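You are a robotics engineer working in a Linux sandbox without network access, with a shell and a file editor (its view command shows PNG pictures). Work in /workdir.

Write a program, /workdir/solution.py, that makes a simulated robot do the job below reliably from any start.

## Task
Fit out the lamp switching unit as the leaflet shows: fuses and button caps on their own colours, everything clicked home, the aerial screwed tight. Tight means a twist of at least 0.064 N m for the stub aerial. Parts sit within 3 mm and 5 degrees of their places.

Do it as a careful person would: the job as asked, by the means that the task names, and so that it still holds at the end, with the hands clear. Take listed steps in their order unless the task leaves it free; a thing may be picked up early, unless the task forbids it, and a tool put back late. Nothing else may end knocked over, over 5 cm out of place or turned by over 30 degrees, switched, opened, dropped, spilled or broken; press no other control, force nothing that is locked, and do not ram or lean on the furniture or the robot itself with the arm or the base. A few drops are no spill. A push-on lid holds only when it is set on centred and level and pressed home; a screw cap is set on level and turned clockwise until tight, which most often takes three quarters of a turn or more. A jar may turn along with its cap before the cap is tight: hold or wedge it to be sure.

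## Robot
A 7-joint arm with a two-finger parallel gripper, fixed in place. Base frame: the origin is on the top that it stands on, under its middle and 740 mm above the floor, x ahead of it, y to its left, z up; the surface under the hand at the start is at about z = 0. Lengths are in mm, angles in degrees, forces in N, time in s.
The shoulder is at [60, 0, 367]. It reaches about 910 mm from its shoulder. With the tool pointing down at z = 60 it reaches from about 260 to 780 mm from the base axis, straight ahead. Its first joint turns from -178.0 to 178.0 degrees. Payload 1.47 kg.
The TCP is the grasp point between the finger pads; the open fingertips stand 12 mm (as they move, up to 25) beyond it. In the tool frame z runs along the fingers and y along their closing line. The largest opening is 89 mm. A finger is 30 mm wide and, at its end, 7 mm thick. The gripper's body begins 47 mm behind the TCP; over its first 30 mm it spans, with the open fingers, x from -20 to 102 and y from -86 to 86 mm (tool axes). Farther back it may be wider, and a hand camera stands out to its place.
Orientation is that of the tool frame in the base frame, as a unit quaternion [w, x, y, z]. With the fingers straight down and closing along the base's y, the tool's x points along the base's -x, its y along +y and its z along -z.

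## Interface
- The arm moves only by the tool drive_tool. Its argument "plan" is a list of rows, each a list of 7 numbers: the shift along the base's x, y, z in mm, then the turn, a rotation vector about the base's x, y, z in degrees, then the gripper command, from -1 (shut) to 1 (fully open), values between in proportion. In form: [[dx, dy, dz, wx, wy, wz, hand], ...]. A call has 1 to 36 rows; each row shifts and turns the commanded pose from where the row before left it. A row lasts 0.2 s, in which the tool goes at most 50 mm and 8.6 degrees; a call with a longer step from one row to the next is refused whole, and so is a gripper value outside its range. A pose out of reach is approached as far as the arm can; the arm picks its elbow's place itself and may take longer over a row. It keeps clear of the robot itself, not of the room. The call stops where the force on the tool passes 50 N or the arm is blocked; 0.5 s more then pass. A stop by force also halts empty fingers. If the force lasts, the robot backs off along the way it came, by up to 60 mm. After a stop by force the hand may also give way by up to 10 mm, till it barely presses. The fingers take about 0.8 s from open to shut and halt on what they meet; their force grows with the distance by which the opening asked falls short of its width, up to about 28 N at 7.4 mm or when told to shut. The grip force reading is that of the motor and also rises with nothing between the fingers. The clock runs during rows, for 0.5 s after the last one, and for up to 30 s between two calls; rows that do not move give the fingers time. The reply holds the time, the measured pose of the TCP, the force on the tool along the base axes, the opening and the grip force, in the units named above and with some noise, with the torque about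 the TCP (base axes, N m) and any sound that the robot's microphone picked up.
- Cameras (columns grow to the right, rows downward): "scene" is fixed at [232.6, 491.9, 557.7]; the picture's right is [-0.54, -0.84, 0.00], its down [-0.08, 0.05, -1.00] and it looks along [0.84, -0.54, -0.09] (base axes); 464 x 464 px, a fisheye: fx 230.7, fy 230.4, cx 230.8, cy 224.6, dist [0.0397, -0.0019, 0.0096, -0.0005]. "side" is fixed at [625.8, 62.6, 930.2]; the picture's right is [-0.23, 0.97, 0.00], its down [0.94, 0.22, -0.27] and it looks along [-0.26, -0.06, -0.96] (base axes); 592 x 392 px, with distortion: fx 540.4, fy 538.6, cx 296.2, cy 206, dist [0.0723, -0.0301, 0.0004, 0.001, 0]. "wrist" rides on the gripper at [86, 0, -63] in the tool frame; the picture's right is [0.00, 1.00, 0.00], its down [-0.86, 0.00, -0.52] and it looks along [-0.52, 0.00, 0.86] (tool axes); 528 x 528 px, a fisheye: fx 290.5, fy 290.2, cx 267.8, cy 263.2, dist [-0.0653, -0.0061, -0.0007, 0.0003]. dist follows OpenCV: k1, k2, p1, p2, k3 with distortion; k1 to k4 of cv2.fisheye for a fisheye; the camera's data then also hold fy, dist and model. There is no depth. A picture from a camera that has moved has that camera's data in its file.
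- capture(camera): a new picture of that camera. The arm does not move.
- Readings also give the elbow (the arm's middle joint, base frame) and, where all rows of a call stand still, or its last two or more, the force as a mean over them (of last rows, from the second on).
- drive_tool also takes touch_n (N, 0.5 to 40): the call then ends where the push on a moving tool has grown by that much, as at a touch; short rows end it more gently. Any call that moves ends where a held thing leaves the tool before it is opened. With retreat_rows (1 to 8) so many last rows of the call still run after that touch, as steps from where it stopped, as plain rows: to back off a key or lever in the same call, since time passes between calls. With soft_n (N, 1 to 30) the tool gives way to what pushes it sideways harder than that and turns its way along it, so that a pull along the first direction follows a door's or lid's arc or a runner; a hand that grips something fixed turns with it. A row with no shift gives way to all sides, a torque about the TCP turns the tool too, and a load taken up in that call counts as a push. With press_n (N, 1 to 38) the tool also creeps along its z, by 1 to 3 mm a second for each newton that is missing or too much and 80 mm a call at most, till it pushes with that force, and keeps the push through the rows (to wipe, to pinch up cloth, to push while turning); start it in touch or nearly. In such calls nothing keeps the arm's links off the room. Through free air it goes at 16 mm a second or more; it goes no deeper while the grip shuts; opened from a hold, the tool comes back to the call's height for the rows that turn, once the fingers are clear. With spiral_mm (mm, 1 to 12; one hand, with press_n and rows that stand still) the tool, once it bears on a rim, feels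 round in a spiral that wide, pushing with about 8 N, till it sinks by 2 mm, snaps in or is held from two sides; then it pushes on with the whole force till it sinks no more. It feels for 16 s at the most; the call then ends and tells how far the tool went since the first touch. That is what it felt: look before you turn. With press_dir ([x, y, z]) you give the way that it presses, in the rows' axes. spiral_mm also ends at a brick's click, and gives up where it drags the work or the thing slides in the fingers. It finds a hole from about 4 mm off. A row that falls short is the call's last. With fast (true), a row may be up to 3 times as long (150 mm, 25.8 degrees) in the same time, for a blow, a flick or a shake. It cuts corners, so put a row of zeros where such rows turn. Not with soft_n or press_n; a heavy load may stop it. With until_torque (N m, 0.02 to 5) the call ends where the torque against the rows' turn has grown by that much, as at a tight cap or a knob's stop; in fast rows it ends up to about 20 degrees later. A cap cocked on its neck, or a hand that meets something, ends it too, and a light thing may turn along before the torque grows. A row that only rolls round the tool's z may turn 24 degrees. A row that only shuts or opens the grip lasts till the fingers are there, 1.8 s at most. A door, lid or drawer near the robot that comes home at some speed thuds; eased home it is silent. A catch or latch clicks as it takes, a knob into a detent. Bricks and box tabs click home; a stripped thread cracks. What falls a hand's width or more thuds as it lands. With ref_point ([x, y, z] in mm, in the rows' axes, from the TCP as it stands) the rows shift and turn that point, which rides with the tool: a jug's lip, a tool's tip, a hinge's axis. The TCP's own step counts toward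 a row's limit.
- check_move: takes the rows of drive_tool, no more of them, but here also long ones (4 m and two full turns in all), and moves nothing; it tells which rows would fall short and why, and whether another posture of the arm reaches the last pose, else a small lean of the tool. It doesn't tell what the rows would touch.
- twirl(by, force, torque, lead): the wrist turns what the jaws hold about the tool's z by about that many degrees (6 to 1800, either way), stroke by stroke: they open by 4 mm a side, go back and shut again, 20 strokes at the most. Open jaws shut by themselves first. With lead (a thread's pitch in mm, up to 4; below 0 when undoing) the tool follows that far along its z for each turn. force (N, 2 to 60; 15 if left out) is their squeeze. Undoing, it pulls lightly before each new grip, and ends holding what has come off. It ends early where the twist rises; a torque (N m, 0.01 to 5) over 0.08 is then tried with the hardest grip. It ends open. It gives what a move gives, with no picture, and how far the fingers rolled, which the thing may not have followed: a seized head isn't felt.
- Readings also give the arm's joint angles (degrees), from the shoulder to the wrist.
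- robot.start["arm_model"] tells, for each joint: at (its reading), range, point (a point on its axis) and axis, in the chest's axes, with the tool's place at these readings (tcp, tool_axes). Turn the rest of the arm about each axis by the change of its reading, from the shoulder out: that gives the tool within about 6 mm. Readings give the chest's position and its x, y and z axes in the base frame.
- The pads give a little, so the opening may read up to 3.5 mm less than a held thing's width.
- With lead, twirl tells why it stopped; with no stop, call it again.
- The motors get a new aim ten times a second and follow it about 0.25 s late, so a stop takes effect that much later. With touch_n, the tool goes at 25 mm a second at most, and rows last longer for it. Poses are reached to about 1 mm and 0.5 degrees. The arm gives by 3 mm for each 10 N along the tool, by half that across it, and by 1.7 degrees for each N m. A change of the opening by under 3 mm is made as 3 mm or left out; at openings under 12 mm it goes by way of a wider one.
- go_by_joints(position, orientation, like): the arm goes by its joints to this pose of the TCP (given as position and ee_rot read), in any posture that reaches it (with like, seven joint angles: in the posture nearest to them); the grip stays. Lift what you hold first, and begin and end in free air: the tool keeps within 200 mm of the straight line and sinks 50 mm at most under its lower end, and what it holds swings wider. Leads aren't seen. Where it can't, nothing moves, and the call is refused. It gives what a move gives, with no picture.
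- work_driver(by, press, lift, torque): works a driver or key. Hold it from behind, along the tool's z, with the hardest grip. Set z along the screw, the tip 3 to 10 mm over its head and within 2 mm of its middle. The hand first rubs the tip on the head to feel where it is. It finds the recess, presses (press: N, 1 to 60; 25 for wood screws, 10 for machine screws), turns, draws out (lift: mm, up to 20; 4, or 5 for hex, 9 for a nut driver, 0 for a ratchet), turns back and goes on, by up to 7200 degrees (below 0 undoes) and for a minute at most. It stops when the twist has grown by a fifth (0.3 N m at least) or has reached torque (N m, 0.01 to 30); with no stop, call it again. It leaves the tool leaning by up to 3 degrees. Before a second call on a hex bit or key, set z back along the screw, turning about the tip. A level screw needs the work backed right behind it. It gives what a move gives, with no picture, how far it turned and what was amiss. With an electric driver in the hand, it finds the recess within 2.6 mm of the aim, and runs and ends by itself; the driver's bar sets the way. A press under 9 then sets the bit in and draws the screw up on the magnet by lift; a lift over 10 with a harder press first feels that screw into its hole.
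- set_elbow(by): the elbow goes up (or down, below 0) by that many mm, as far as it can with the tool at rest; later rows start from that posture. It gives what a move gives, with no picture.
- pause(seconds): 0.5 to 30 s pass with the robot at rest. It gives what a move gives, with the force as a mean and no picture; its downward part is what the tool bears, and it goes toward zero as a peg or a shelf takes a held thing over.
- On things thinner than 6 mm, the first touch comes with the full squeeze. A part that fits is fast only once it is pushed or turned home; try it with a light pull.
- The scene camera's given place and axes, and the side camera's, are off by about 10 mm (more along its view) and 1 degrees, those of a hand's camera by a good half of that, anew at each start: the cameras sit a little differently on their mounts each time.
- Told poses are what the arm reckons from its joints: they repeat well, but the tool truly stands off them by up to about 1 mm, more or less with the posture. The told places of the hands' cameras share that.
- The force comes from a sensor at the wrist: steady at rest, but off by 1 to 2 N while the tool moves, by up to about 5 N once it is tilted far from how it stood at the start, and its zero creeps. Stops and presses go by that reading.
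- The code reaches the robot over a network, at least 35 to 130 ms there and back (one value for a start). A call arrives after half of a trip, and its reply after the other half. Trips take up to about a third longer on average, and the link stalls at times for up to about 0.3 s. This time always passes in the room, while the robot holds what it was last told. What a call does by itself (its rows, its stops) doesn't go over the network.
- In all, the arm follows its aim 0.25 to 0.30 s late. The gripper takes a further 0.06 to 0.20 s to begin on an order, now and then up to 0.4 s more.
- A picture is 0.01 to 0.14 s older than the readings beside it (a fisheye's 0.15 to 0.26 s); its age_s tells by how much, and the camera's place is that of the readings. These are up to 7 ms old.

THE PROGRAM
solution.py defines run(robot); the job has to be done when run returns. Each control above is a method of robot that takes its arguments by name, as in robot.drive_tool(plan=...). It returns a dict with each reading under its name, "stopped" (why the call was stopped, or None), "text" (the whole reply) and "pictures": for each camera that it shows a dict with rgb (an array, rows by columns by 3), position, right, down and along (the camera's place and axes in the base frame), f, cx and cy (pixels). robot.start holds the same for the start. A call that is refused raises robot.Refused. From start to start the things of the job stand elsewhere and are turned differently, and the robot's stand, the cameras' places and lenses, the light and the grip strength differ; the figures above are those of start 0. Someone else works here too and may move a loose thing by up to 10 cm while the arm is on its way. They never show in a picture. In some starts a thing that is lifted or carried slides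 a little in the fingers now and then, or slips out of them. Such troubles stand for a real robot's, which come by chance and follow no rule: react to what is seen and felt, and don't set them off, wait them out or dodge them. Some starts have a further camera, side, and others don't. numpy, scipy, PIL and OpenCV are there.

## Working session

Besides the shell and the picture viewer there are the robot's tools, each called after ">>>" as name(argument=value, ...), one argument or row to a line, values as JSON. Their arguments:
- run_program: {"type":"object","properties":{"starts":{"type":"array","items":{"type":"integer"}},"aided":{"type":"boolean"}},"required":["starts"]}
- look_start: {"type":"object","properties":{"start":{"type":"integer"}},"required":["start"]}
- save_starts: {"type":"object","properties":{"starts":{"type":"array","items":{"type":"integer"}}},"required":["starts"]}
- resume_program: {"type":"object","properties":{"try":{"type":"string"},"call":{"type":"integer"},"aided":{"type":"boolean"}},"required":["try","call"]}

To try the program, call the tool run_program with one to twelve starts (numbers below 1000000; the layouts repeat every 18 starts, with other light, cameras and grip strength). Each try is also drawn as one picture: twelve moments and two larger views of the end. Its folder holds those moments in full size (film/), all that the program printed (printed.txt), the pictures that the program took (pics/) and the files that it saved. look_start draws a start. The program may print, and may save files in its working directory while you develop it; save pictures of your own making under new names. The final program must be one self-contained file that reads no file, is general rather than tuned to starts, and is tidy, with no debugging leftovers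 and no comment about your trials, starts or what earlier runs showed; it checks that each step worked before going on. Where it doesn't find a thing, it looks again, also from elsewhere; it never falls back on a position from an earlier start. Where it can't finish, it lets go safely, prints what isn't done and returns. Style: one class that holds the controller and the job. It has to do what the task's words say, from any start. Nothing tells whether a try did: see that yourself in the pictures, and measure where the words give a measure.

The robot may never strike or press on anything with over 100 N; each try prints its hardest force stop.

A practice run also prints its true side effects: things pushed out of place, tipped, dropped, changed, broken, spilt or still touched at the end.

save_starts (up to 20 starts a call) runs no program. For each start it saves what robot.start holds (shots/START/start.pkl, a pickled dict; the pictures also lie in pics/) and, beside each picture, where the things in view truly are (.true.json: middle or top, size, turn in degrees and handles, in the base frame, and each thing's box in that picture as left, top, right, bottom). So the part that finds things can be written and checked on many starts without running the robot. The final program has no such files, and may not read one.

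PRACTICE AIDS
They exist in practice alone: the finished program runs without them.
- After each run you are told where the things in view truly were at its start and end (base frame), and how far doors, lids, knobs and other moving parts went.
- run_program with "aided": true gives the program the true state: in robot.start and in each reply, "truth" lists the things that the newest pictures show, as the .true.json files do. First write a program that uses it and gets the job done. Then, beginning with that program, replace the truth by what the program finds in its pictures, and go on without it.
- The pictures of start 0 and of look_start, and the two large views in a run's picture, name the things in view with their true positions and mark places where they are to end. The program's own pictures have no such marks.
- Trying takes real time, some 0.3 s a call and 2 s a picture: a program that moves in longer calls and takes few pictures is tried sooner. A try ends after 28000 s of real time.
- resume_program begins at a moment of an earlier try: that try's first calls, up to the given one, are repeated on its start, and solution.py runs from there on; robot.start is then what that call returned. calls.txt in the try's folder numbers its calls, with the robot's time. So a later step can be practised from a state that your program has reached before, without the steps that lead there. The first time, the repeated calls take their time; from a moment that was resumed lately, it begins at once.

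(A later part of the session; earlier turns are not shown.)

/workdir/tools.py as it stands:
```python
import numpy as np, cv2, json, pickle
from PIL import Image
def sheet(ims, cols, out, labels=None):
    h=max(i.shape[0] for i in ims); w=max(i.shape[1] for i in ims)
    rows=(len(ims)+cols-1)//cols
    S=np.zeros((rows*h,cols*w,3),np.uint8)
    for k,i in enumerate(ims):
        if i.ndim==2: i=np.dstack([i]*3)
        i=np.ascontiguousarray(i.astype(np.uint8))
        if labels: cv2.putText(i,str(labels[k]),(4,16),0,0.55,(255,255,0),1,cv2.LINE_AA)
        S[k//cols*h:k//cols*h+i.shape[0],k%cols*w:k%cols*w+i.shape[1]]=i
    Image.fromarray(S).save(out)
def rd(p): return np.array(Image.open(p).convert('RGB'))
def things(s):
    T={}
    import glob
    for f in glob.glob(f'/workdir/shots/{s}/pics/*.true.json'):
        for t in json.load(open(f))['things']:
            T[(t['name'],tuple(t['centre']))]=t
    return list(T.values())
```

>>> run_program(
  starts=[0],
  aided=true,
)

```text
start 0: the program ran to its end; ended at 15 s after 15 calls; force stops 0; side effects: none; picture: runs/002_start0/film.png
truly, at the start (base frame, mm): lamp switching unit middle [313.0, -137.0, 11.0], turned 47.0 degrees; relay middle [238.0, -36.0, 11.0], turned -134.0 degrees; relay middle [305.0, 128.0, 11.0], turned 77.0 degrees; relay middle [560.0, -147.0, 11.0], turned -13.0 degrees; purple fuse middle [510.0, -110.0, 3.0], turned -44.0 degrees; red fuse middle [564.0, -232.0, 3.0], turned 79.0 degrees; yellow fuse middle [504.0, -34.0, 3.0], turned 89.0 degrees; blue button cap middle [384.0, 74.0, 7.0], turned 19.0 degrees; white button cap middle [220.0, 73.0, 7.0], turned -3.0 degrees; orange button cap middle [248.0, 200.0, 7.0], turned -37.0 degrees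; radio board middle [665.0, -149.0, 6.0], turned -42.0 degrees; stub aerial middle [502.0, -254.0, 6.0], turned -106.0 degrees; leaflet middle [649.0, 115.0, 133.0], turned -57.0 degrees
truly, at the end (base frame, mm): lamp switching unit middle [313.0, -137.0, 11.0], turned 47.0 degrees; relay middle [238.0, -36.0, 11.0], turned -134.0 degrees; relay middle [305.0, 128.0, 11.0], turned 77.0 degrees; relay middle [560.0, -147.0, 11.0], turned -13.0 degrees; purple fuse middle [510.0, -110.0, 3.0], turned -44.0 degrees; red fuse middle [564.0, -232.0, 3.0], turned 79.0 degrees; yellow fuse middle [504.0, -34.0, 3.0], turned 89.0 degrees; blue button cap middle [384.0, 74.0, 7.0], turned 19.0 degrees; white button cap middle [220.0, 73.0, 7.0], turned -3.0 degrees; orange button cap middle [248.0, 200.0, 7.0], turned -37.0 degrees; radio board middle [665.0, -149.0, 6.0], turned -42.0 degrees; stub aerial middle [502.0, -254.0, 6.0], turned -106.0 degrees; leaflet middle [649.0, 115.0, 133.0], turned -57.0 degrees
[ 400. -100.  300.] 2.77 [] time_s: 8.9 | position: [400.6, -100.1, 300.0] | ee_rot: [-0.001, -0.003, 1.0, 0.001] | wrist_force: [-0.2, 0.0, -0.2] | moment: [0.0, -0.04, -0.01] | finger_gap: 88.9 | gripper_force: 0.0 | joint angles: [-50.1, -24.0, 31.1, 141.6, 14.1, 60.2, 151.3] | elbow: [30.9, 77.0, 652.9] | joints allow a turn about the tool's z of: [60.0, -360.0] | chest position: [-0.0, 0.1, 367.0] | chest axes: [[1.0, 0.0, 0.0], [0.0, 1.0, 0.0], [0.0, 0.0, 1.0]]
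go [ 323.8 -147.   148. ] 1.87 [] time_s: 11.2 | position: [324.5, -146.3, 148.2] | ee_rot: [-0.162, 0.36, 0.917, 0.063] | wrist_force: [0.0, 0.0, -0.4] | moment: [0.02, 0.0, -0.01] | finger_gap: 88.9 | gripper_force: 0.1 | joint angles: [-132.8, -15.2, 102.6, 144.6, 22.5, 54.8, 173.7] | elbow: [157.0, 28.9, 647.0] | joints allow a turn about the tool's z of: [30.0, -360.0] | chest position: [-0.0, 0.1, 367.0] | chest axes: [[1.0, 0.0, 0.0], [0.0, 1.0, 0.0], [0.0, 0.0, 1.0]]
cap 2.3008387088775635 taken
go [ 271.4 -193.9   76.3] 1.17 [] time_s: 12.7 | position: [271.7, -193.4, 76.7] | ee_rot: [0.001, 0.364, 0.931, 0.0] | wrist_force: [0.0, -0.2, -0.1] | moment: [0.03, -0.01, 0.0] | finger_gap: 88.9 | gripper_force: 0.1 | joint angles: [-152.0, -17.2, 123.4, 160.8, 57.3, 17.1, 139.2] | elbow: [181.1, 15.2, 637.9] | joints allow a turn about the tool's z of: [40.0, -330.0] | chest position: [-0.0, 0.1, 367.0] | chest axes: [[1.0, 0.0, 0.0], [0.0, 1.0, 0.0], [0.0, 0.0, 1.0]]
cap 1.5545392036437988 taken
go [ 319.1 -142.7   76.3] 0.9 [] time_s: 14.0 | position: [320.2, -141.5, 76.8] | ee_rot: [0.002, 0.364, 0.931, -0.001] | wrist_force: [-0.2, -0.1, 0.0] | moment: [0.02, -0.04, 0.0] | finger_gap: 88.9 | gripper_force: 0.1 | joint angles: [-140.5, -18.1, 125.1, 159.2, 56.2, 17.7, 153.7] | elbow: [180.0, 42.9, 636.0] | joints allow a turn about the tool's z of: [30.0, -350.0] | chest position: [-0.0, 0.1, 367.0] | chest axes: [[1.0, 0.0, 0.0], [0.0, 1.0, 0.0], [0.0, 0.0, 1.0]]
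cap 1.453686237335205 taken
go [366.9 -91.5  76.3] 0.89 [] time_s: 15.3 | position: [367.2, -90.8, 76.7] | ee_rot: [0.001, 0.364, 0.931, 0.0] | wrist_force: [-0.2, -0.3, 0.1] | moment: [0.04, -0.03, -0.01] | finger_gap: 88.9 | gripper_force: 0.1 | joint angles: [-131.2, -21.9, 126.4, 154.5, 56.3, 21.0, 165.5] | elbow: [183.1, 76.1, 626.8] | joints allow a turn about the tool's z of: [20.0, -360.0] | chest position: [-0.0, 0.1, 367.0] | chest axes: [[1.0, 0.0, 0.0], [0.0, 1.0, 0.0], [0.0, 0.0, 1.0]]
cap 1.555243968963623 taken
```

```bash
cd /workdir; ls runs/002_start0 runs/002_start0/*/; head -c 1500 runs/002_start0/printed.txt; echo; cat runs/002_start0/calls.txt | cut -c1-200; python3 -c "
from tools import *
import glob
f=sorted(glob.glob('runs/002_start0/pics/*wrist.png'));print(f)
sheet([rd(x) for x in f[-7:-4]],3,'tmp/a.png')
sheet([cv2.resize(rd(x),None,fx=1.5,fy=1.5,interpolation=cv2.INTER_CUBIC) for x in f[-4:]],2,'tmp/b.png')
"
```

```text
runs/002_start0:
calls.txt
film
film.png
pics
printed.txt
solution.py

runs/002_start0/film/:
00_0s.png
01_0s.png
02_6s.png
03_6s.png
04_6s.png
05_6s.png
06_11s.png
07_11s.png
08_11s.png
09_11s.png
10_15s.png
11_15s.png

runs/002_start0/pics/:
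000_scene.json
000_scene.png
000_side.json
000_side.png
000_wrist.json
000_wrist.png
002_wrist.json
002_wrist.png
004_wrist.json
004_wrist.png
007_wrist.json
007_wrist.png
011_wrist.json
011_wrist.png
013_wrist.json
013_wrist.png
015_wrist.json
015_wrist.png
017_wrist.json
017_wrist.png
[{'name': 'lamp switching unit', 'centre': [313.0, -137.0, 11.0], 'size': [280.0, 160.0, 22.0], 'yaw': 47.0, 'tilt': 0, 'foot_top_z': [0.0, 22.0]}, {'name': 'relay', 'centre': [238.0, -36.0, 11.0], 'size': [28.0, 21.0, 35.0], 'yaw': -134.0, 'tilt': 90, 'foot_top_z': [0.0, 21.0]}, {'name': 'relay', 'centre': [305.0, 128.0, 11.0], 'size': [28.0, 21.0, 35.0], 'yaw': 77.0, 'tilt': 90, 'foot_top_z': [0.0, 21.0]}, {'name': 'relay', 'centre': [560.0, -147.0, 11.0], 'size': [28.0, 21.0, 35.0], 'yaw': -13.0, 'tilt': 90, 'foot_top_z': [0.0, 21.0]}, {'name': 'purple fuse', 'centre': [510.0, -110.0, 3.0], 'size': [19.0, 5.0, 20.0], 'yaw': -44.0, 'tilt': 90, 'foot_top_z': [0.0, 5.0]}, {'name': 'red fuse', 'centre': [564.0, -232.0, 3.0], 'size': [19.0, 5.0, 20.0], 'yaw': 79.0, 'tilt': 90, 'foot_top_z': [0.0, 5.0]}, {'name': 'yellow fuse', 'centre': [504.0, -34.0, 3.0], 'size': [19.0, 5.0, 20.0], 'yaw': 89.0, 'tilt': 90, 'foot_top_z': [0.0, 5.0]}, {'name': 'blue button cap', 'centre': [384.0, 74.0, 7.0], 'size': [20.0, 20.0, 13.0], 'yaw': 19.0, 'tilt': 0, 'foot_top_z': [0.0, 13.0]}, {'name': 'white button cap', 'centre': [220.0, 73.0, 7.0], 'size': [20.0, 20.0, 13.0], 'yaw': -3.0, 'tilt': 0, 'foot_top_z': [0.0, 13.0]}, {'name': 'orange button cap', 'centre': [248.0, 200.0, 7.0], 'size': [20.0, 20.0, 13.0], 'yaw': -37.0, 'tilt': 0, 'foot_top_z': [0.0, 13.0]}, {'name': 'radio board', 'centre': [665.0, -149.0, 6.0], 'size': [24.0, 40.0, 12.0], 'yaw': -42.0, 'tilt': 0, 'foot_top_z': [0.0, 12.0]
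1 2.2 s drive_tool
2 2.3 s capture
3 4.5 s drive_tool
4 4.6 s capture
5 6.0 s drive_tool
6 6.1 s capture
7 8.9 s drive_tool
8 11.2 s drive_tool
9 11.2 s capture
10 12.7 s drive_tool
11 12.7 s capture
12 14.0 s drive_tool
13 14.0 s capture
14 15.3 s drive_tool
15 15.3 s capture
['runs/002_start0/pics/000_wrist.png', 'runs/002_start0/pics/002_wrist.png', 'runs/002_start0/pics/004_wrist.png', 'runs/002_start0/pics/007_wrist.png', 'runs/002_start0/pics/011_wrist.png', 'runs/002_start0/pics/013_wrist.png', 'runs/002_start0/pics/015_wrist.png', 'runs/002_start0/pics/017_wrist.png']
```

View /workdir/tmp/a.png

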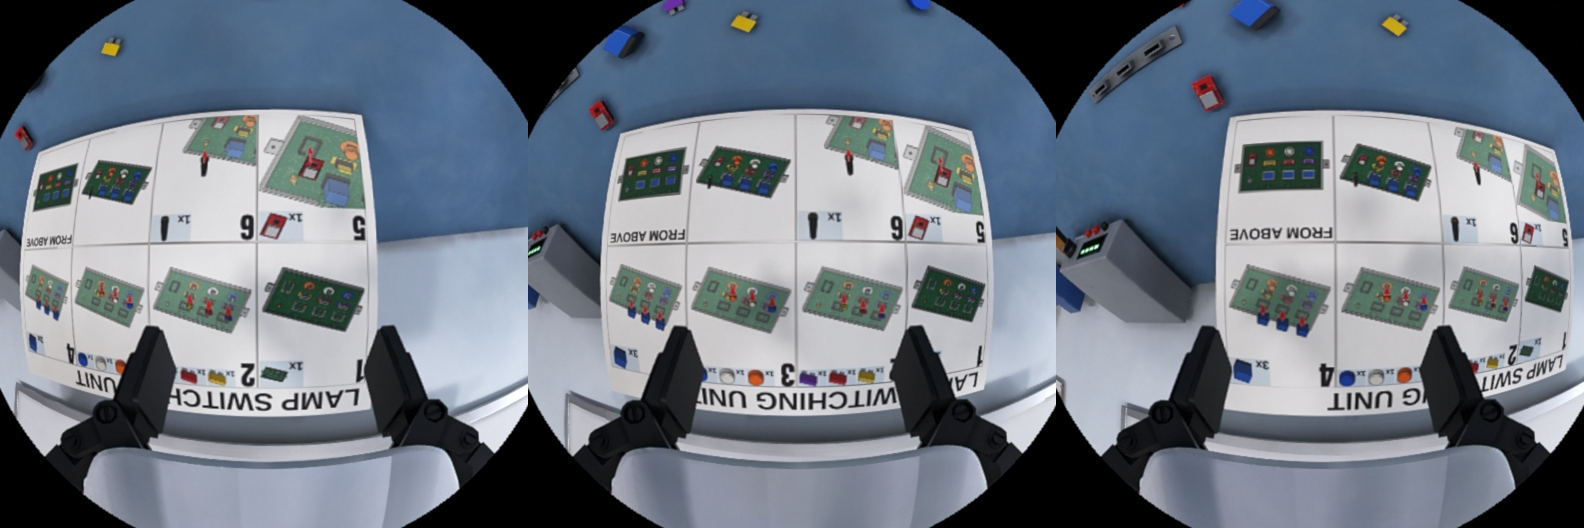

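View /workdir/tmp/b.png

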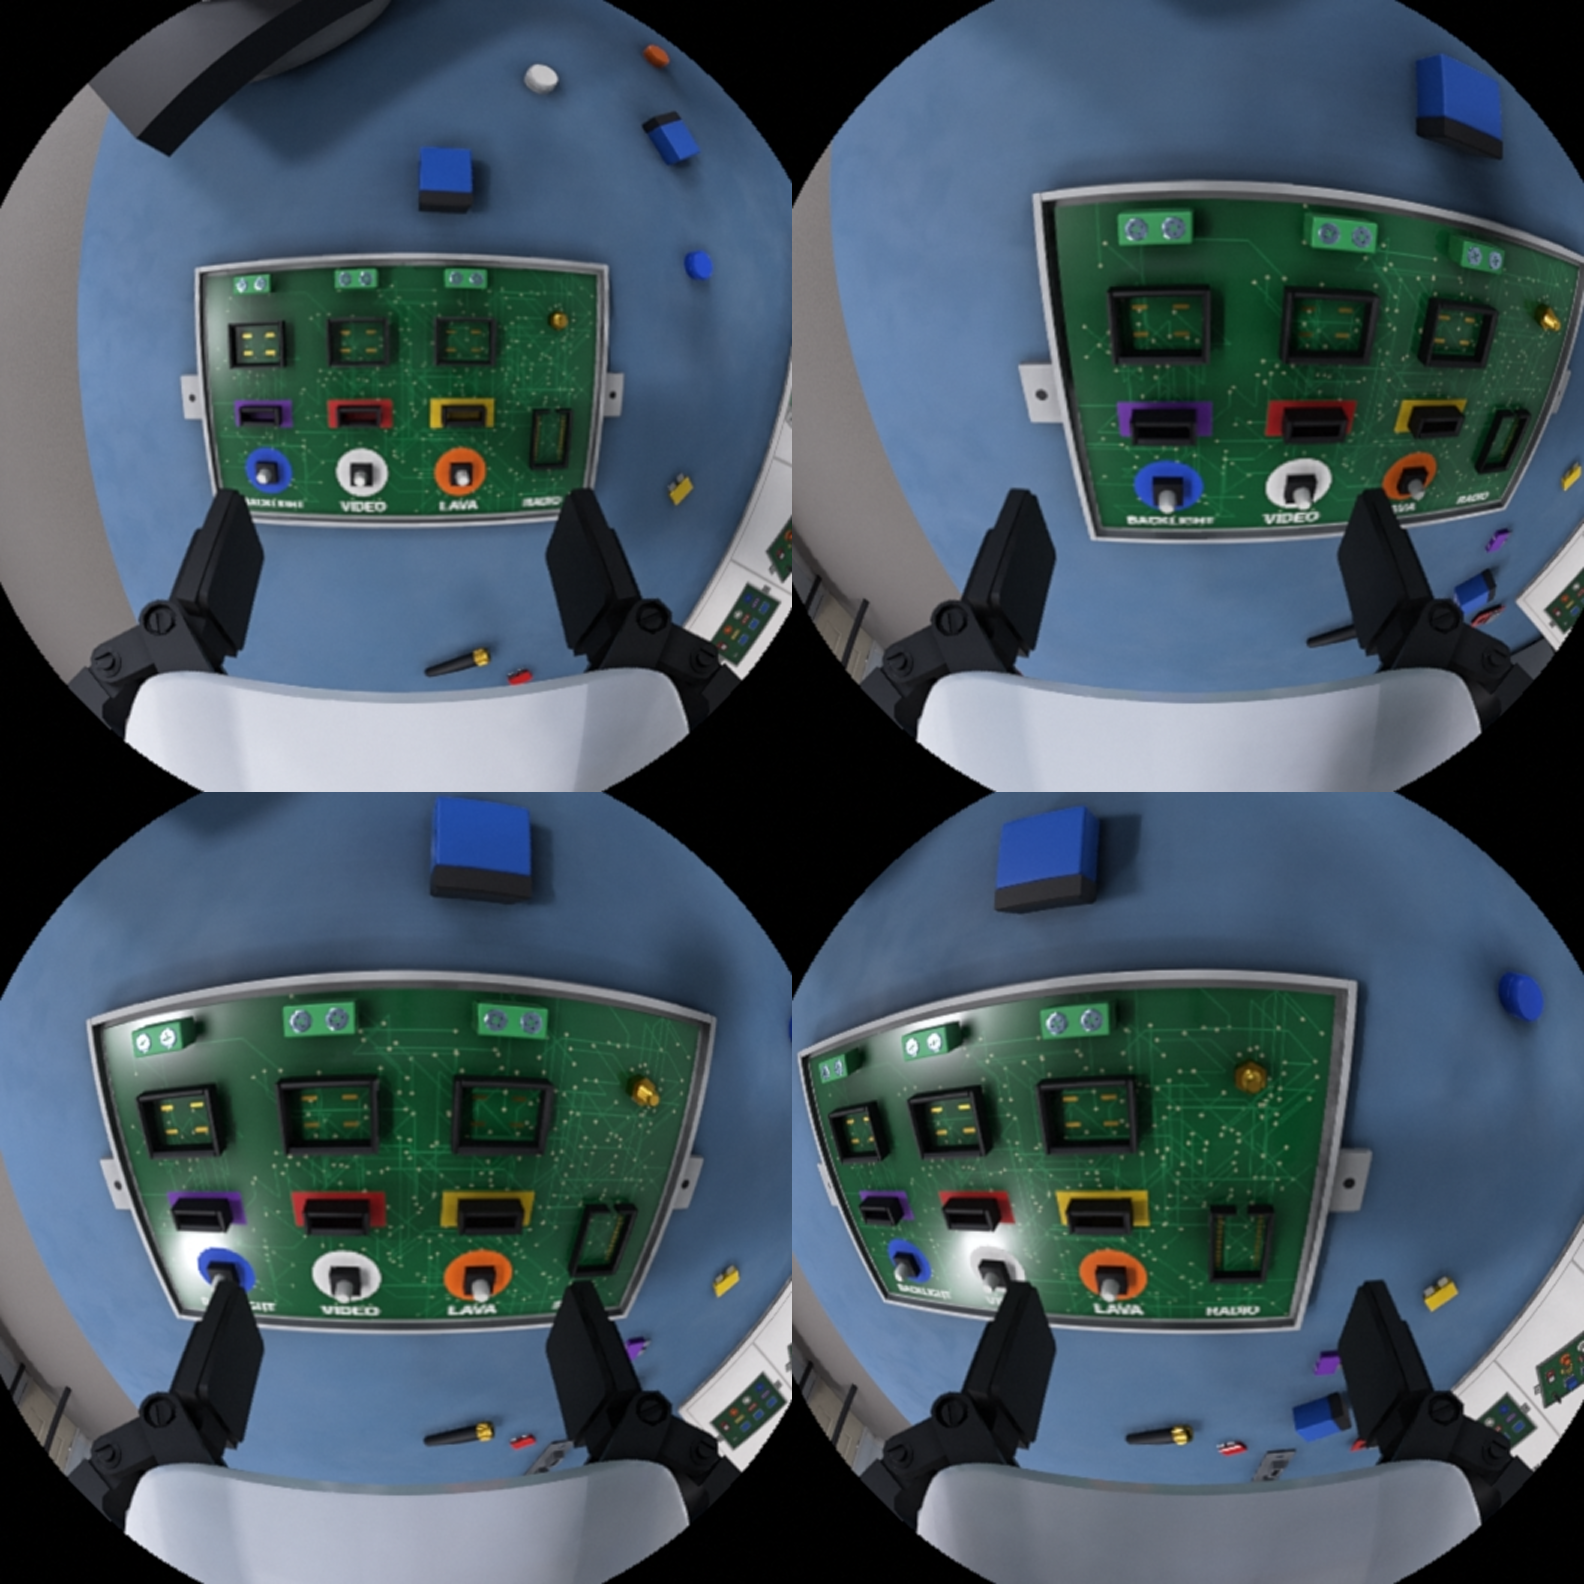

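>>> save_starts(
  starts=[18,19,20,21,32,36,37,50,1003,5007,77777,123456],
)

```text
shots/18: start.pkl, pics/000_scene.true.json, pics/000_wrist.true.json, pics/000_side.true.json
shots/19: start.pkl, pics/000_scene.true.json, pics/000_wrist.true.json, pics/000_side.true.json
shots/20: start.pkl, pics/000_scene.true.json, pics/000_wrist.true.json, pics/000_side.true.json
shots/21: start.pkl, pics/000_scene.true.json, pics/000_wrist.true.json, pics/000_side.true.json
shots/32: start.pkl, pics/000_scene.true.json, pics/000_wrist.true.json, pics/000_side.true.json
shots/36: start.pkl, pics/000_scene.true.json, pics/000_wrist.true.json, pics/000_side.true.json
shots/37: start.pkl, pics/000_scene.true.json, pics/000_wrist.true.json, pics/000_side.true.json
shots/50: start.pkl, pics/000_scene.true.json, pics/000_wrist.true.json, pics/000_side.true.json
shots/1003: start.pkl, pics/000_scene.true.json, pics/000_wrist.true.json, pics/000_side.true.json
shots/5007: start.pkl, pics/000_scene.true.json, pics/000_wrist.true.json, pics/000_side.true.json
shots/77777: start.pkl, pics/000_scene.true.json, pics/000_wrist.true.json, pics/000_side.true.json
shots/123456: start.pkl, pics/000_scene.true.json, pics/000_wrist.true.json, pics/000_side.true.json
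```

View /workdir/runs/002_start0/film.png

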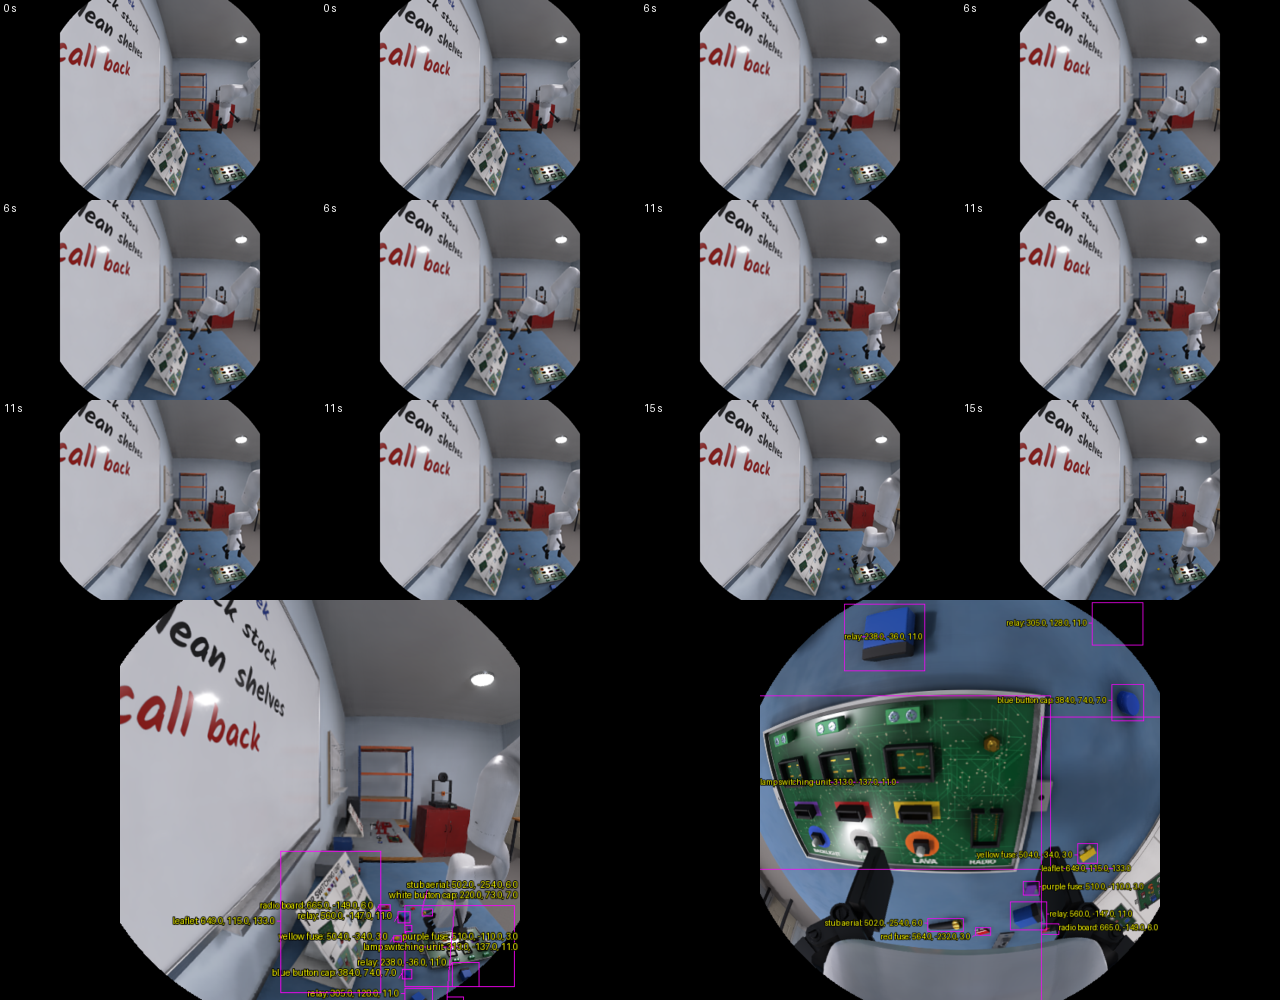

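```bash
cd /workdir; python3 -c "
from tools import *
import os
S=[18,19,20,21,32,36,37,50,1003,5007,77777,123456]
for s in S:
    d=pickle.load(open(f'shots/{s}/start.pkl','rb'))
    w=d['pictures']['wrist']
    a={t['name']+str(t['centre']) for t in things(s)}; b={t['name']+str(t['centre']) for t in things(s%18)}
    print(s,s%18,d['position'],list(d['pictures']),w['f'],w['cx'],w['cy'],w['dist'],w['rgb'].shape,'diff',a^b, d['chest position'])
sheet([cv2.resize(rd(f'shots/{s}/pics/000_wrist.png'),None,fx=.75,fy=.75,interpolation=cv2.INTER_AREA) for s in S],4,'tmp/a.png',S)
for s in range(18):
    d=pickle.load(open(f'shots/{s}/start.pkl','rb'))
    print(s,d['joint angles'],d['pictures']['scene']['position'].round(),d['chest position'])
"
```

```text
18 0 [332.2, -289.7, 246.6] ['scene', 'wrist', 'side'] 290.5 267.8 263.2 [-0.0653 -0.0061 -0.0007  0.0003] (528, 528, 3) diff {'leaflet[649.0, 115.0, 133.0]'} [0.1, -0.1, 367.0]
19 1 [368.0, 135.4, 316.1] ['scene', 'wrist', 'side'] 290.5 267.8 263.2 [-0.0653 -0.0061 -0.0007  0.0003] (528, 528, 3) diff {'leaflet[539.0, 340.0, 133.0]'} [0.1, -0.2, 367.1]
20 2 [459.2, -57.9, 269.9] ['scene', 'wrist', 'side'] 290.5 267.8 263.2 [-0.0653 -0.0061 -0.0007  0.0003] (528, 528, 3) diff {'red fuse[484.0, -305.0, 3.0]', 'radio board[516.0, -482.0, 6.0]', 'red fuse[484.0, -306.0, 3.0]', 'leaflet[619.0, -53.0, 133.0]', 'radio board[515.0, -482.0, 6.0]'} [0.0, -0.0, 366.9]
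21 3 [459.7, -53.5, 290.0] ['scene', 'wrist', 'side'] 290.5 267.8 263.2 [-0.0653 -0.0061 -0.0007  0.0003] (528, 528, 3) diff set() [0.2, -0.0, 367.1]
32 14 [462.0, 28.5, 326.3] ['scene', 'wrist', 'side'] 290.5 267.8 263.2 [-0.0653 -0.0061 -0.0007  0.0003] (528, 528, 3) diff set() [0.0, -0.0, 367.0]
36 0 [494.6, -202.7, 249.4] ['scene', 'wrist', 'side'] 290.5 267.8 263.2 [-0.0653 -0.0061 -0.0007  0.0003] (528, 528, 3) diff {'relay[238.0, -36.0, 11.0]', 'blue button cap[384.0, 74.0, 7.0]', 'yellow fuse[504.0, -33.0, 3.0]', 'relay[238.0, -35.0, 11.0]', 'yellow fuse[504.0, -34.0, 3.0]', 'radio board[665.0, -148.0, 6.0]', 'radio board[665.0, -149.0, 6.0]', 'blue button cap[384.0, 75.0, 7.0]'} [-0.1, 0.1, 366.9]
37 1 [460.3, -49.2, 298.5] ['scene', 'wrist', 'side'] 290.5 267.8 263.2 [-0.0653 -0.0061 -0.0007  0.0003] (528, 528, 3) diff {'leaflet[539.0, 340.0, 133.0]'} [0.3, -0.1, 367.0]
50 14 [455.6, -165.0, 271.5] ['scene', 'wrist', 'side'] 290.5 267.8 263.2 [-0.0653 -0.0061 -0.0007  0.0003] (528, 528, 3) diff {'bench meter[266.0, -449.0, 45.0]'} [0.1, -0.0, 367.0]
1003 13 [476.1, -210.8, 251.4] ['scene', 'wrist', 'side'] 290.5 267.8 263.2 [-0.0653 -0.0061 -0.0007  0.0003] (528, 528, 3) diff {'leaflet[524.0, 10.0, 133.0]'} [-0.1, -0.1, 367.2]
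5007 3 [462.7, 14.3, 279.4] ['scene', 'wrist', 'side'] 290.5 267.8 263.2 [-0.0653 -0.0061 -0.0007  0.0003] (528, 528, 3) diff set() [-0.1, 0.1, 367.1]
77777 17 [261.4, -260.0, 271.8] ['scene', 'wrist', 'side'] 290.5 267.8 263.2 [-0.0653 -0.0061 -0.0007  0.0003] (528, 528, 3) diff set() [-0.1, -0.0, 367.0]
123456 12 [59.2, -376.7, 327.6] ['scene', 'wrist', 'side'] 290.5 267.8 263.2 [-0.0653 -0.0061 -0.0007  0.0003] (528, 528, 3) diff set() [-0.0, 0.1, 367.2]
0 [-59.5, -14.3, 36.8, 130.7, 9.7, 61.2, 151.6] [233. 492. 558.] [-0.0, 0.1, 367.0]
1 [-51.3, -7.5, 3.5, 124.8, 0.5, 62.7, 131.9] [ 410. -490.  555.] [-0.0, -0.1, 367.0]
2 [-73.0, 0.8, 0.3, 123.0, -0.1, 56.2, 107.3] [ 407. -643.  708.] [0.1, -0.2, 367.0]
3 [-48.6, -25.3, 5.1, 150.5, 2.6, 54.7, 134.5] [  50. -500.  544.] [0.1, 0.0, 366.9]
4 [-73.0, -2.9, 1.7, 117.3, 0.1, 65.6, 108.6] [ 406. -642.  548.] [0.1, 0.1, 367.2]
5 [-88.6, 5.4, -2.8, 119.4, 0.3, 55.2, 88.4] [ 220. -507.  546.] [0.0, -0.0, 367.0]
6 [-59.6, -14.5, 33.2, 128.6, 8.7, 63.9, 148.8] [ 404. -645.  705.] [0.0, -0.0, 367.2]
7 [-57.8, -10.2, 4.2, 126.8, 0.9, 63.4, 126.1] [  54. -646.  545.] [0.1, 0.1, 367.0]
8 [-44.1, -4.0, 3.9, 133.4, 0.3, 50.6, 139.6] [ 225. -642.  708.] [0.1, -0.1, 367.0]
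9 [28.1, -4.5, 6.0, 119.0, 0.5, 65.4, -146.1] [ 57. 493. 548.] [-0.0, 0.1, 366.9]
10 [-55.8, -6.9, 3.1, 132.0, 0.4, 54.9, 127.0] [ 46. 641. 708.] [0.1, 0.1, 367.0]
11 [90.6, -36.2, -67.8, 129.5, -35.5, 70.1, -138.8] [ 222. -490.  548.] [0.2, 0.1, 367.0]
12 [-85.2, 2.5, -2.2, 123.9, 0.1, 53.7, 92.5] [ 388. -646.  710.] [-0.1, -0.0, 367.1]
13 [-84.9, -22.8, 4.9, 143.4, 2.2, 59.4, 98.6] [ 224. -495.  545.] [-0.0, 0.0, 367.0]
14 [93.0, -39.3, -65.2, 126.2, -36.4, 76.0, -136.0] [ 62. 648. 711.] [0.0, 0.2, 366.9]
15 [-109.4, -52.5, 72.5, 129.6, 50.7, 78.2, 119.3] [ 46. 640. 549.] [-0.1, -0.1, 367.1]
16 [-81.1, -13.0, 4.6, 134.3, 1.2, 58.7, 102.8] [ 227. -488.  554.] [0.0, 0.1, 367.1]
17 [-64.8, -23.5, 4.1, 147.3, 2.0, 56.1, 117.9] [ 406. -493.  547.] [-0.1, 0.1, 367.1]
```

View /workdir/tmp/a.png

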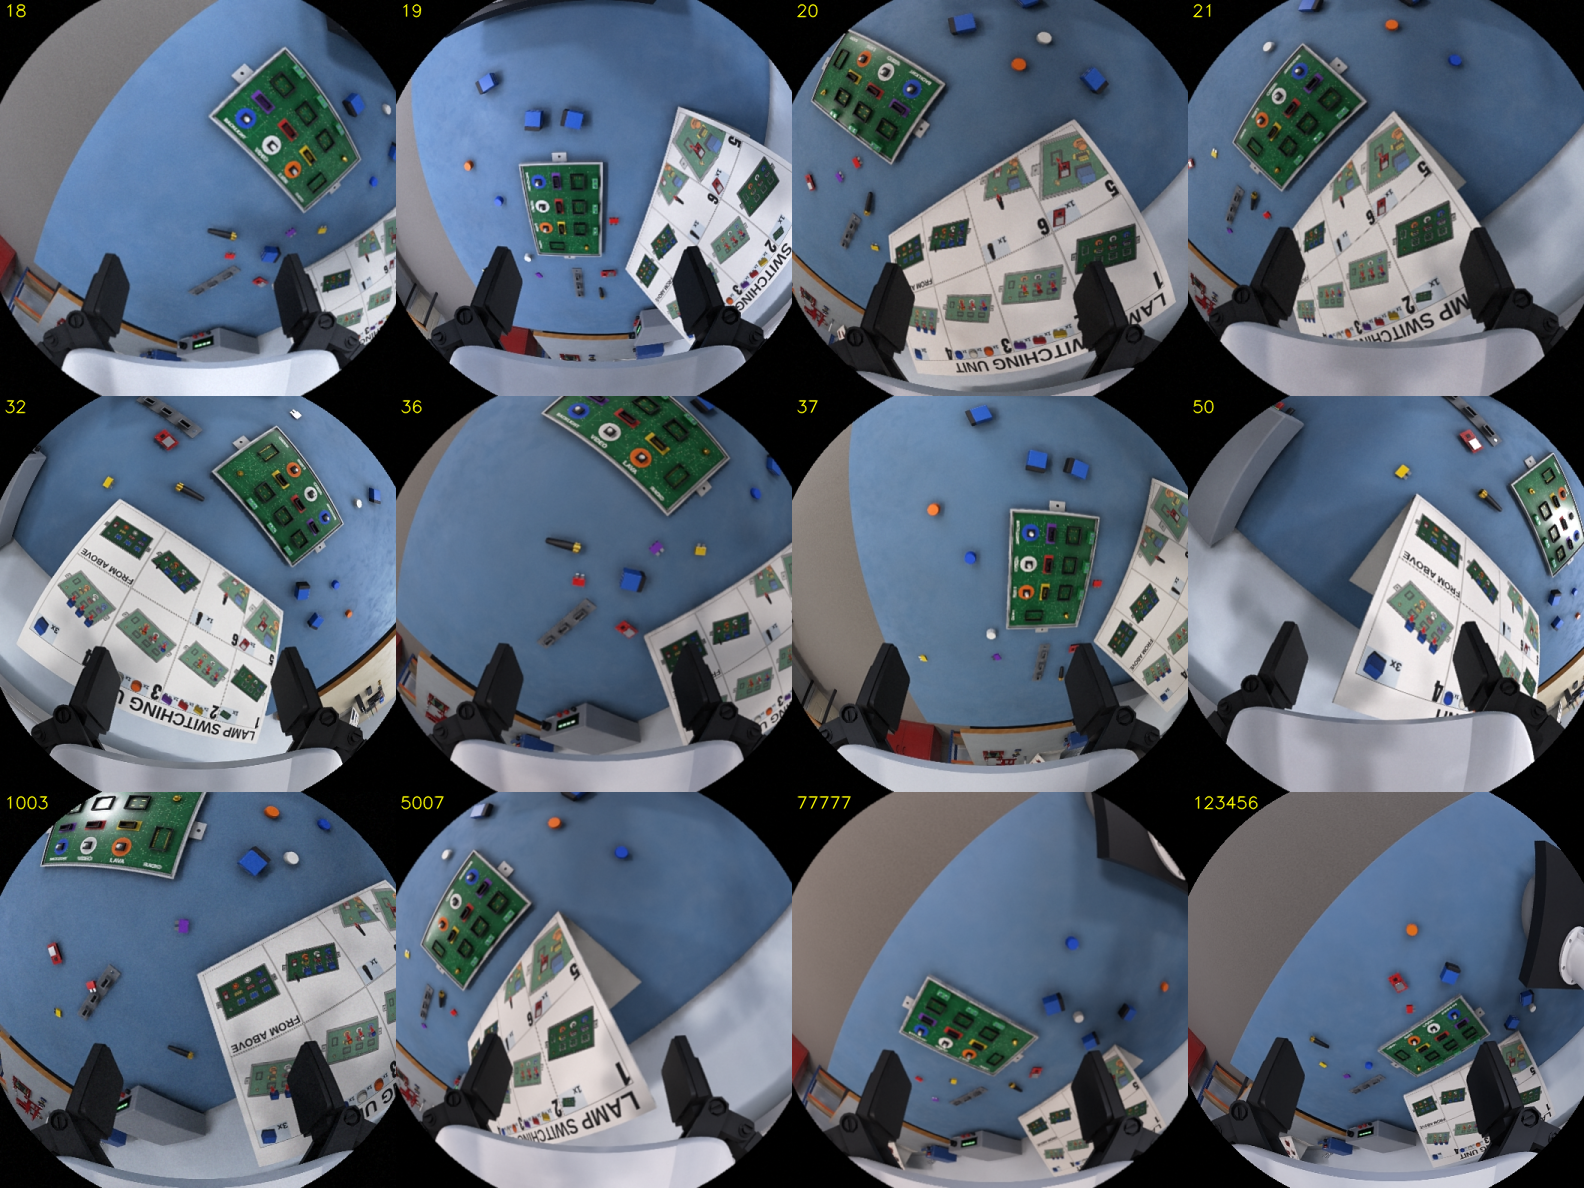

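```bash
cd /workdir
cat > kin.py <<'E'
import numpy as np, pickle
from scipy.spatial.transform import Rotation as Ro
def fk_dh(q):
    q=np.radians(q)
    al=np.radians([0,-90,90,90,90,90,-90]); a=[0,0,0,52.5,77.5,0,76]; d=[0,0,293,0,342.5,0,97+150]
    T=np.eye(4); T[:3,3]=[60,0,367]; out=[]
    for i in range(7):
        ca,sa,c,s=np.cos(al[i]),np.sin(al[i]),np.cos(q[i]),np.sin(q[i])
        T=T@np.array([[c,-s,0,a[i]],[s*ca,c*ca,-sa,-sa*d[i]],[s*sa,c*sa,ca,ca*d[i]],[0,0,0,1]])
        out.append(T)
    return out
if __name__=='__main__':
    np.set_printoptions(precision=3,suppress=True)
    for s in (0,1,11):
        d=pickle.load(open(f'shots/{s}/start.pkl','rb')); m=d['arm_model']
        P=np.array(m['point']); A=np.array(m['axis'])
        print(m['at'],m['range'])
        for i in range(6):
            n=np.cross(A[i],A[i+1]); print(i,'ang',np.degrees(np.arccos(A[i]@A[i+1])).round(2),'a',((P[i+1]-P[i])@n).round(2),'dist',np.linalg.norm(P[i+1]-P[i]).round(2), 'along', ((P[i+1]-P[i])@A[i+1]).round(2))
        print(np.array(m['tcp'])-P[6])
E
python3 kin.py
```

```text
[-59.53, -14.3, 36.76, 130.68, 9.68, 61.22, 151.62] [[-175.0, 175.0], [-116.0, 118.0], [-175.0, 175.0], [-3.0, 181.0], [-175.0, 175.0], [-95.0, 178.0], [-175.0, 175.0]]
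0 ang 90.0 a 0.0 dist 0.0 along 0.0
1 ang 90.0 a 0.01 dist 293.08 along 293.08
2 ang 90.01 a -52.44 dist 52.44 along -0.01
3 ang 90.0 a -77.53 dist 351.2 along 342.54
4 ang 90.0 a 0.0 dist 0.0 along 0.0
5 ang 90.0 a -76.02 dist 123.24 along 96.99
[  -0.1    0.  -149.8]
[-51.31, -7.53, 3.54, 124.76, 0.5, 62.73, 131.92] [[-175.0, 175.0], [-116.0, 118.0], [-175.0, 175.0], [-3.0, 181.0], [-175.0, 175.0], [-95.0, 178.0], [-175.0, 175.0]]
0 ang 90.0 a 0.0 dist 0.0 along 0.0
1 ang 90.0 a -0.02 dist 293.03 along 293.04
2 ang 90.0 a -52.56 dist 52.56 along -0.06
3 ang 90.0 a -77.5 dist 351.17 along 342.52
4 ang 90.0 a 0.0 dist 0.0 along 0.0
5 ang 90.0 a -75.95 dist 123.21 along 97.03
[   0.    -0.1 -149.8]
[90.62, -36.19, -67.78, 129.52, -35.46, 70.08, -138.85] [[-175.0, 175.0], [-116.0, 118.0], [-175.0, 175.0], [-3.0, 181.0], [-175.0, 175.0], [-95.0, 178.0], [-175.0, 175.0]]
0 ang 90.0 a 0.0 dist 0.0 along 0.0
1 ang 90.0 a 0.0 dist 293.03 along 293.03
2 ang 90.0 a -52.49 dist 52.49 along 0.04
3 ang 90.0 a -77.54 dist 351.18 along 342.53
4 ang 90.0 a 0.0 dist 0.0 along 0.0
5 ang 90.0 a -75.97 dist 123.16 along 96.94
[  -0.2    0.1 -149.8]
```

```bash
cd /workdir; cat > xlib.py <<'E'
import numpy as np, time, cv2
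from scipy.spatial.transform import Rotation as Ro
np.set_printoptions(precision=2,suppress=True,linewidth=170)
def q2R(q): return Ro.from_quat([q[1],q[2],q[3],q[0]]).as_matrix()
def R2q(R):
    q=Ro.from_matrix(R).as_quat(); return [float(q[3]),float(q[0]),float(q[1]),float(q[2])]
CP=np.array([86,0,-63.]); CA=np.array([-0.5175,0,0.8556])
def Rz(a): return Ro.from_euler('z',a,degrees=True).as_matrix()
def Ry(a): return Ro.from_euler('y',a,degrees=True).as_matrix()
def Rx(a): return Ro.from_euler('x',a,degrees=True).as_matrix()
R0=np.diag([-1.,1,-1])
def brief(o):
    return ' | '.join(l for l in o['text'].split('\n') if not l.startswith(('chest','elbow')))
class C:
    def __init__(s,r):
        s.r=r; s.sync(r.start); s.h=2*r.start['finger_gap']/89-1 if r.start['gripper_force']<1 else -1
        s.h=min(s.h,1)
    def sync(s,o):
        s.last=o; s.p=np.array(o['position']); s.R=q2R(o['ee_rot'])
    def go(s,p,R=None,h=None,step=45,v=True,**kw):
        if h is not None: s.h=h
        if R is None: R=s.R
        while True:
            d=np.array(p)-s.p; w=Ro.from_matrix(R@s.R.T).as_rotvec(degrees=True)
            n=int(max(1,np.ceil(np.linalg.norm(d)/step),np.ceil(np.linalg.norm(w)/8)))
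            k=min(n,34)
            o=s.r.drive_tool(plan=[[*(d/n),*(w/n),s.h]]*k+([] if kw else [[0]*6+[s.h]]*2),**kw)
            s.p=s.p+d*k/n; s.R=Ro.from_rotvec(w*k/n,degrees=True).as_matrix()@s.R
            if v: print('go',np.round(s.p,1),brief(o))
            if o['stopped']: s.sync(o); break
            if k==n: break
        s.last=o; return o
    def grip(s,mm):
        s.h=float(np.clip(2*mm/89-1,-1,1))
        o=s.r.drive_tool(plan=[[0]*6+[s.h]]*3); print('grip',mm,brief(o)); s.last=o; return o
    def jump(s,p,R,like=None):
        t=time.time()
        o=s.r.go_by_joints(position=list(map(float,p)),orientation=R2q(R),**({'like':list(map(float,like))} if like is not None else {}))
        print('jump',np.round(p,1),round(time.time()-t,1),brief(o)); s.p=np.array(p,float); s.R=R; s.last=o; return o
    def cap(s,cam='wrist'):
        return s.r.capture(camera=cam)['pictures'][cam]
    def look(s,target,dist,yaw,pitch=0):
        R=Rz(yaw)@Ry(pitch)@R0
        s.go(np.array(target)-R@(CP+CA*dist),R)
        return s.cap()
E
cat > x1.py <<'E'
def run(robot):
    c=C(robot)
    T=robot.start['truth']
    g=lambda n:[t for t in T if n in t['name']]
    # gripper photos
    R=np.array([[0,-1,0],[0,0,1],[1,0,0.]]).T   # x -> -Y, y -> +Z , z -> +X
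    R=np.array([[0,1,0],[0,0,1],[1,0,0.]]).T
    c.go([480,-100,500])
    c.jump([600,0,560],R)
    c.cap('side'); c.grip(0); c.cap('side'); c.cap('wrist')
    R=np.array([[0,0,1],[0,-1,0],[1,0,0.]]).T
    c.go([600,0,560],R); c.cap('side'); c.grip(20); c.cap('side'); c.cap('wrist'); c.grip(45); c.cap('side'); c.cap('wrist');c.grip(89); c.cap('side'); c.cap('wrist')
    Rn=Rz(180)@R0
    c.jump([450,-150,300],Rn,[-20,0,0,130,0,50,0])
    o=robot.check_move(plan=[[-300,150,-250,0,0,0,1]]); print(o)
    o=robot.check_move(plan=[[400,-200,-250,0,0,0,1],[0,0,0,0,0,200,1]]); print(o)
    o=robot.check_move(plan=[[0,0,-250,0,0,0,1],[0,0,0,0,0,20,1]]); print(o)
    for name,k in (('relay',2),('purple',0),('red fuse',0),('aerial',0),('blue button',0)):
        t=g(name)[k]
        c.go(c.p+[0,0,60])
        c.look(t['centre'],75,180,31)
    c.go(c.p+[0,0,60])
    c.look(g('radio')[0]['centre'],75,120,31)
    c.look([640,-262,5],110,150,31)
E
cat xlib.py x1.py > solution.py
```

```text
(no output)
```

>>> run_program(
  starts=[0],
  aided=true,
)

```text
start 0: the program ran to its end; ended at 43 s after 41 calls; force stops 6, the hardest at 50 N; side effects: sw fuse back is still touched; sw fuse video is still touched; picture: runs/004_start0/film.png
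truly, at the start (base frame, mm): lamp switching unit middle [313.0, -137.0, 11.0], turned 47.0 degrees; relay middle [238.0, -36.0, 11.0], turned -134.0 degrees; relay middle [305.0, 128.0, 11.0], turned 77.0 degrees; relay middle [560.0, -147.0, 11.0], turned -13.0 degrees; purple fuse middle [510.0, -110.0, 3.0], turned -44.0 degrees; red fuse middle [564.0, -232.0, 3.0], turned 79.0 degrees; yellow fuse middle [504.0, -34.0, 3.0], turned 89.0 degrees; blue button cap middle [384.0, 74.0, 7.0], turned 19.0 degrees; white button cap middle [220.0, 73.0, 7.0], turned -3.0 degrees; orange button cap middle [248.0, 200.0, 7.0], turned -37.0 degrees; radio board middle [665.0, -149.0, 6.0], turned -42.0 degrees; stub aerial middle [502.0, -254.0, 6.0], turned -106.0 degrees; leaflet middle [649.0, 115.0, 133.0], turned -57.0 degrees
truly, at the end (base frame, mm): lamp switching unit middle [296.0, -99.0, 11.0], turned 58.0 degrees; relay middle [226.0, -28.0, 11.0], turned -122.0 degrees; relay middle [305.0, 128.0, 11.0], turned 77.0 degrees; relay middle [576.0, -164.0, 11.0], turned 16.0 degrees; purple fuse middle [623.0, -195.0, 3.0], turned -32.0 degrees; red fuse middle [586.0, -270.0, 3.0], turned 70.0 degrees; yellow fuse middle [504.0, -34.0, 3.0], turned 89.0 degrees; blue button cap middle [384.0, 74.0, 7.0], turned 19.0 degrees; white button cap middle [220.0, 73.0, 7.0], turned -3.0 degrees; orange button cap middle [248.0, 200.0, 7.0], turned -37.0 degrees; radio board middle [665.0, -149.0, 6.0], turned -42.0 degrees; stub aerial middle [505.0, -261.0, 6.0], turned 170.0 degrees; leaflet middle [649.0, 115.0, 133.0], turned -57.0 degrees
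he tool's z of: [330.0, -250.0] | stops so far: 4, the hardest at 50 N | stopped in row 4: the force on the tool passed its limit at 50 N (the readings are from after the stop); the commanded pose is now the measured one
go [ 481.5 -233.5   78.4] time_s: 35.4 | position: [482.4, -233.6, 77.6] | ee_rot: [0.001, 0.965, 0.004, 0.264] | wrist_force: [-0.2, -0.3, -0.1] | mean force: [-0.23, 0.05, 0.11] | moment: [0.04, -0.03, 0.01] | finger_gap: 88.9 | gripper_force: 0.2 | joint angles: [-81.2, 43.8, 53.6, 139.4, 44.3, -19.0, -90.1] | joints allow a turn about the tool's z of: [330.0, -250.0] | stops so far: 4, the hardest at 50 N
go [342.9  74.  -16.3] time_s: 37.5 | position: [387.7, -16.2, 22.9] | ee_rot: [0.037, 0.96, 0.009, 0.278] | wrist_force: [0.2, 0.3, -0.1] | moment: [-0.01, 0.0, -0.02] | finger_gap: 88.9 | gripper_force: 0.0 | joint angles: [-63.0, 83.6, 51.2, 159.4, 23.8, -82.9, -73.8] | joints allow a turn about the tool's z of: [90.0, -280.0] | stops so far: 5, the hardest at 50 N | stopped in row 8: the force on the tool passed its limit at 50 N (the readings are from after the stop); the commanded pose is now the measured one
go [387.7 -16.2  82.9] time_s: 39.0 | position: [387.4, -16.0, 82.9] | ee_rot: [0.033, 0.96, 0.007, 0.279] | wrist_force: [0.0, -0.1, 0.0] | mean force: [-0.38, -0.08, 0.26] | moment: [0.0, -0.01, -0.01] | finger_gap: 88.9 | gripper_force: 0.1 | joint angles: [-68.0, 76.8, 65.1, 165.7, 37.1, -81.8, -74.9] | joints allow a turn about the tool's z of: [270.0, -270.0] | stops so far: 5, the hardest at 50 N
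go [ 644.5 -113.4  -17.3] time_s: 40.9 | position: [560.0, -80.1, 18.6] | ee_rot: [0.099, 0.903, -0.332, 0.256] | wrist_force: [-1.0, -0.2, 1.8] | moment: [0.08, -0.06, 0.03] | finger_gap: 89.1 | gripper_force: 1.2 | joint angles: [-44.9, 83.7, 62.1, 114.2, 53.5, -76.4, -59.2] | joints allow a turn about the tool's z of: [250.0, -340.0] | stops so far: 6, the hardest at 50 N | stopped in row 7: the force on the tool passed its limit at 50 N (the readings are from after the stop); the commanded pose is now the measured one
go [ 604.5 -241.5   16.7] time_s: 42.8 | position: [607.4, -234.0, 19.5] | ee_rot: [0.064, 0.931, -0.248, 0.262] | wrist_force: [1.9, 10.0, 6.3] | mean force: [0.87, 8.9, 6.43] | moment: [0.1, -0.01, -0.11] | finger_gap: 90.0 | gripper_force: 1.9 | joint angles: [-57.8, 76.3, 58.1, 101.7, 60.4, -49.6, -89.2] | joints allow a turn about the tool's z of: [300.0, -310.0] | stops so far: 6, the hardest at 50 N
```

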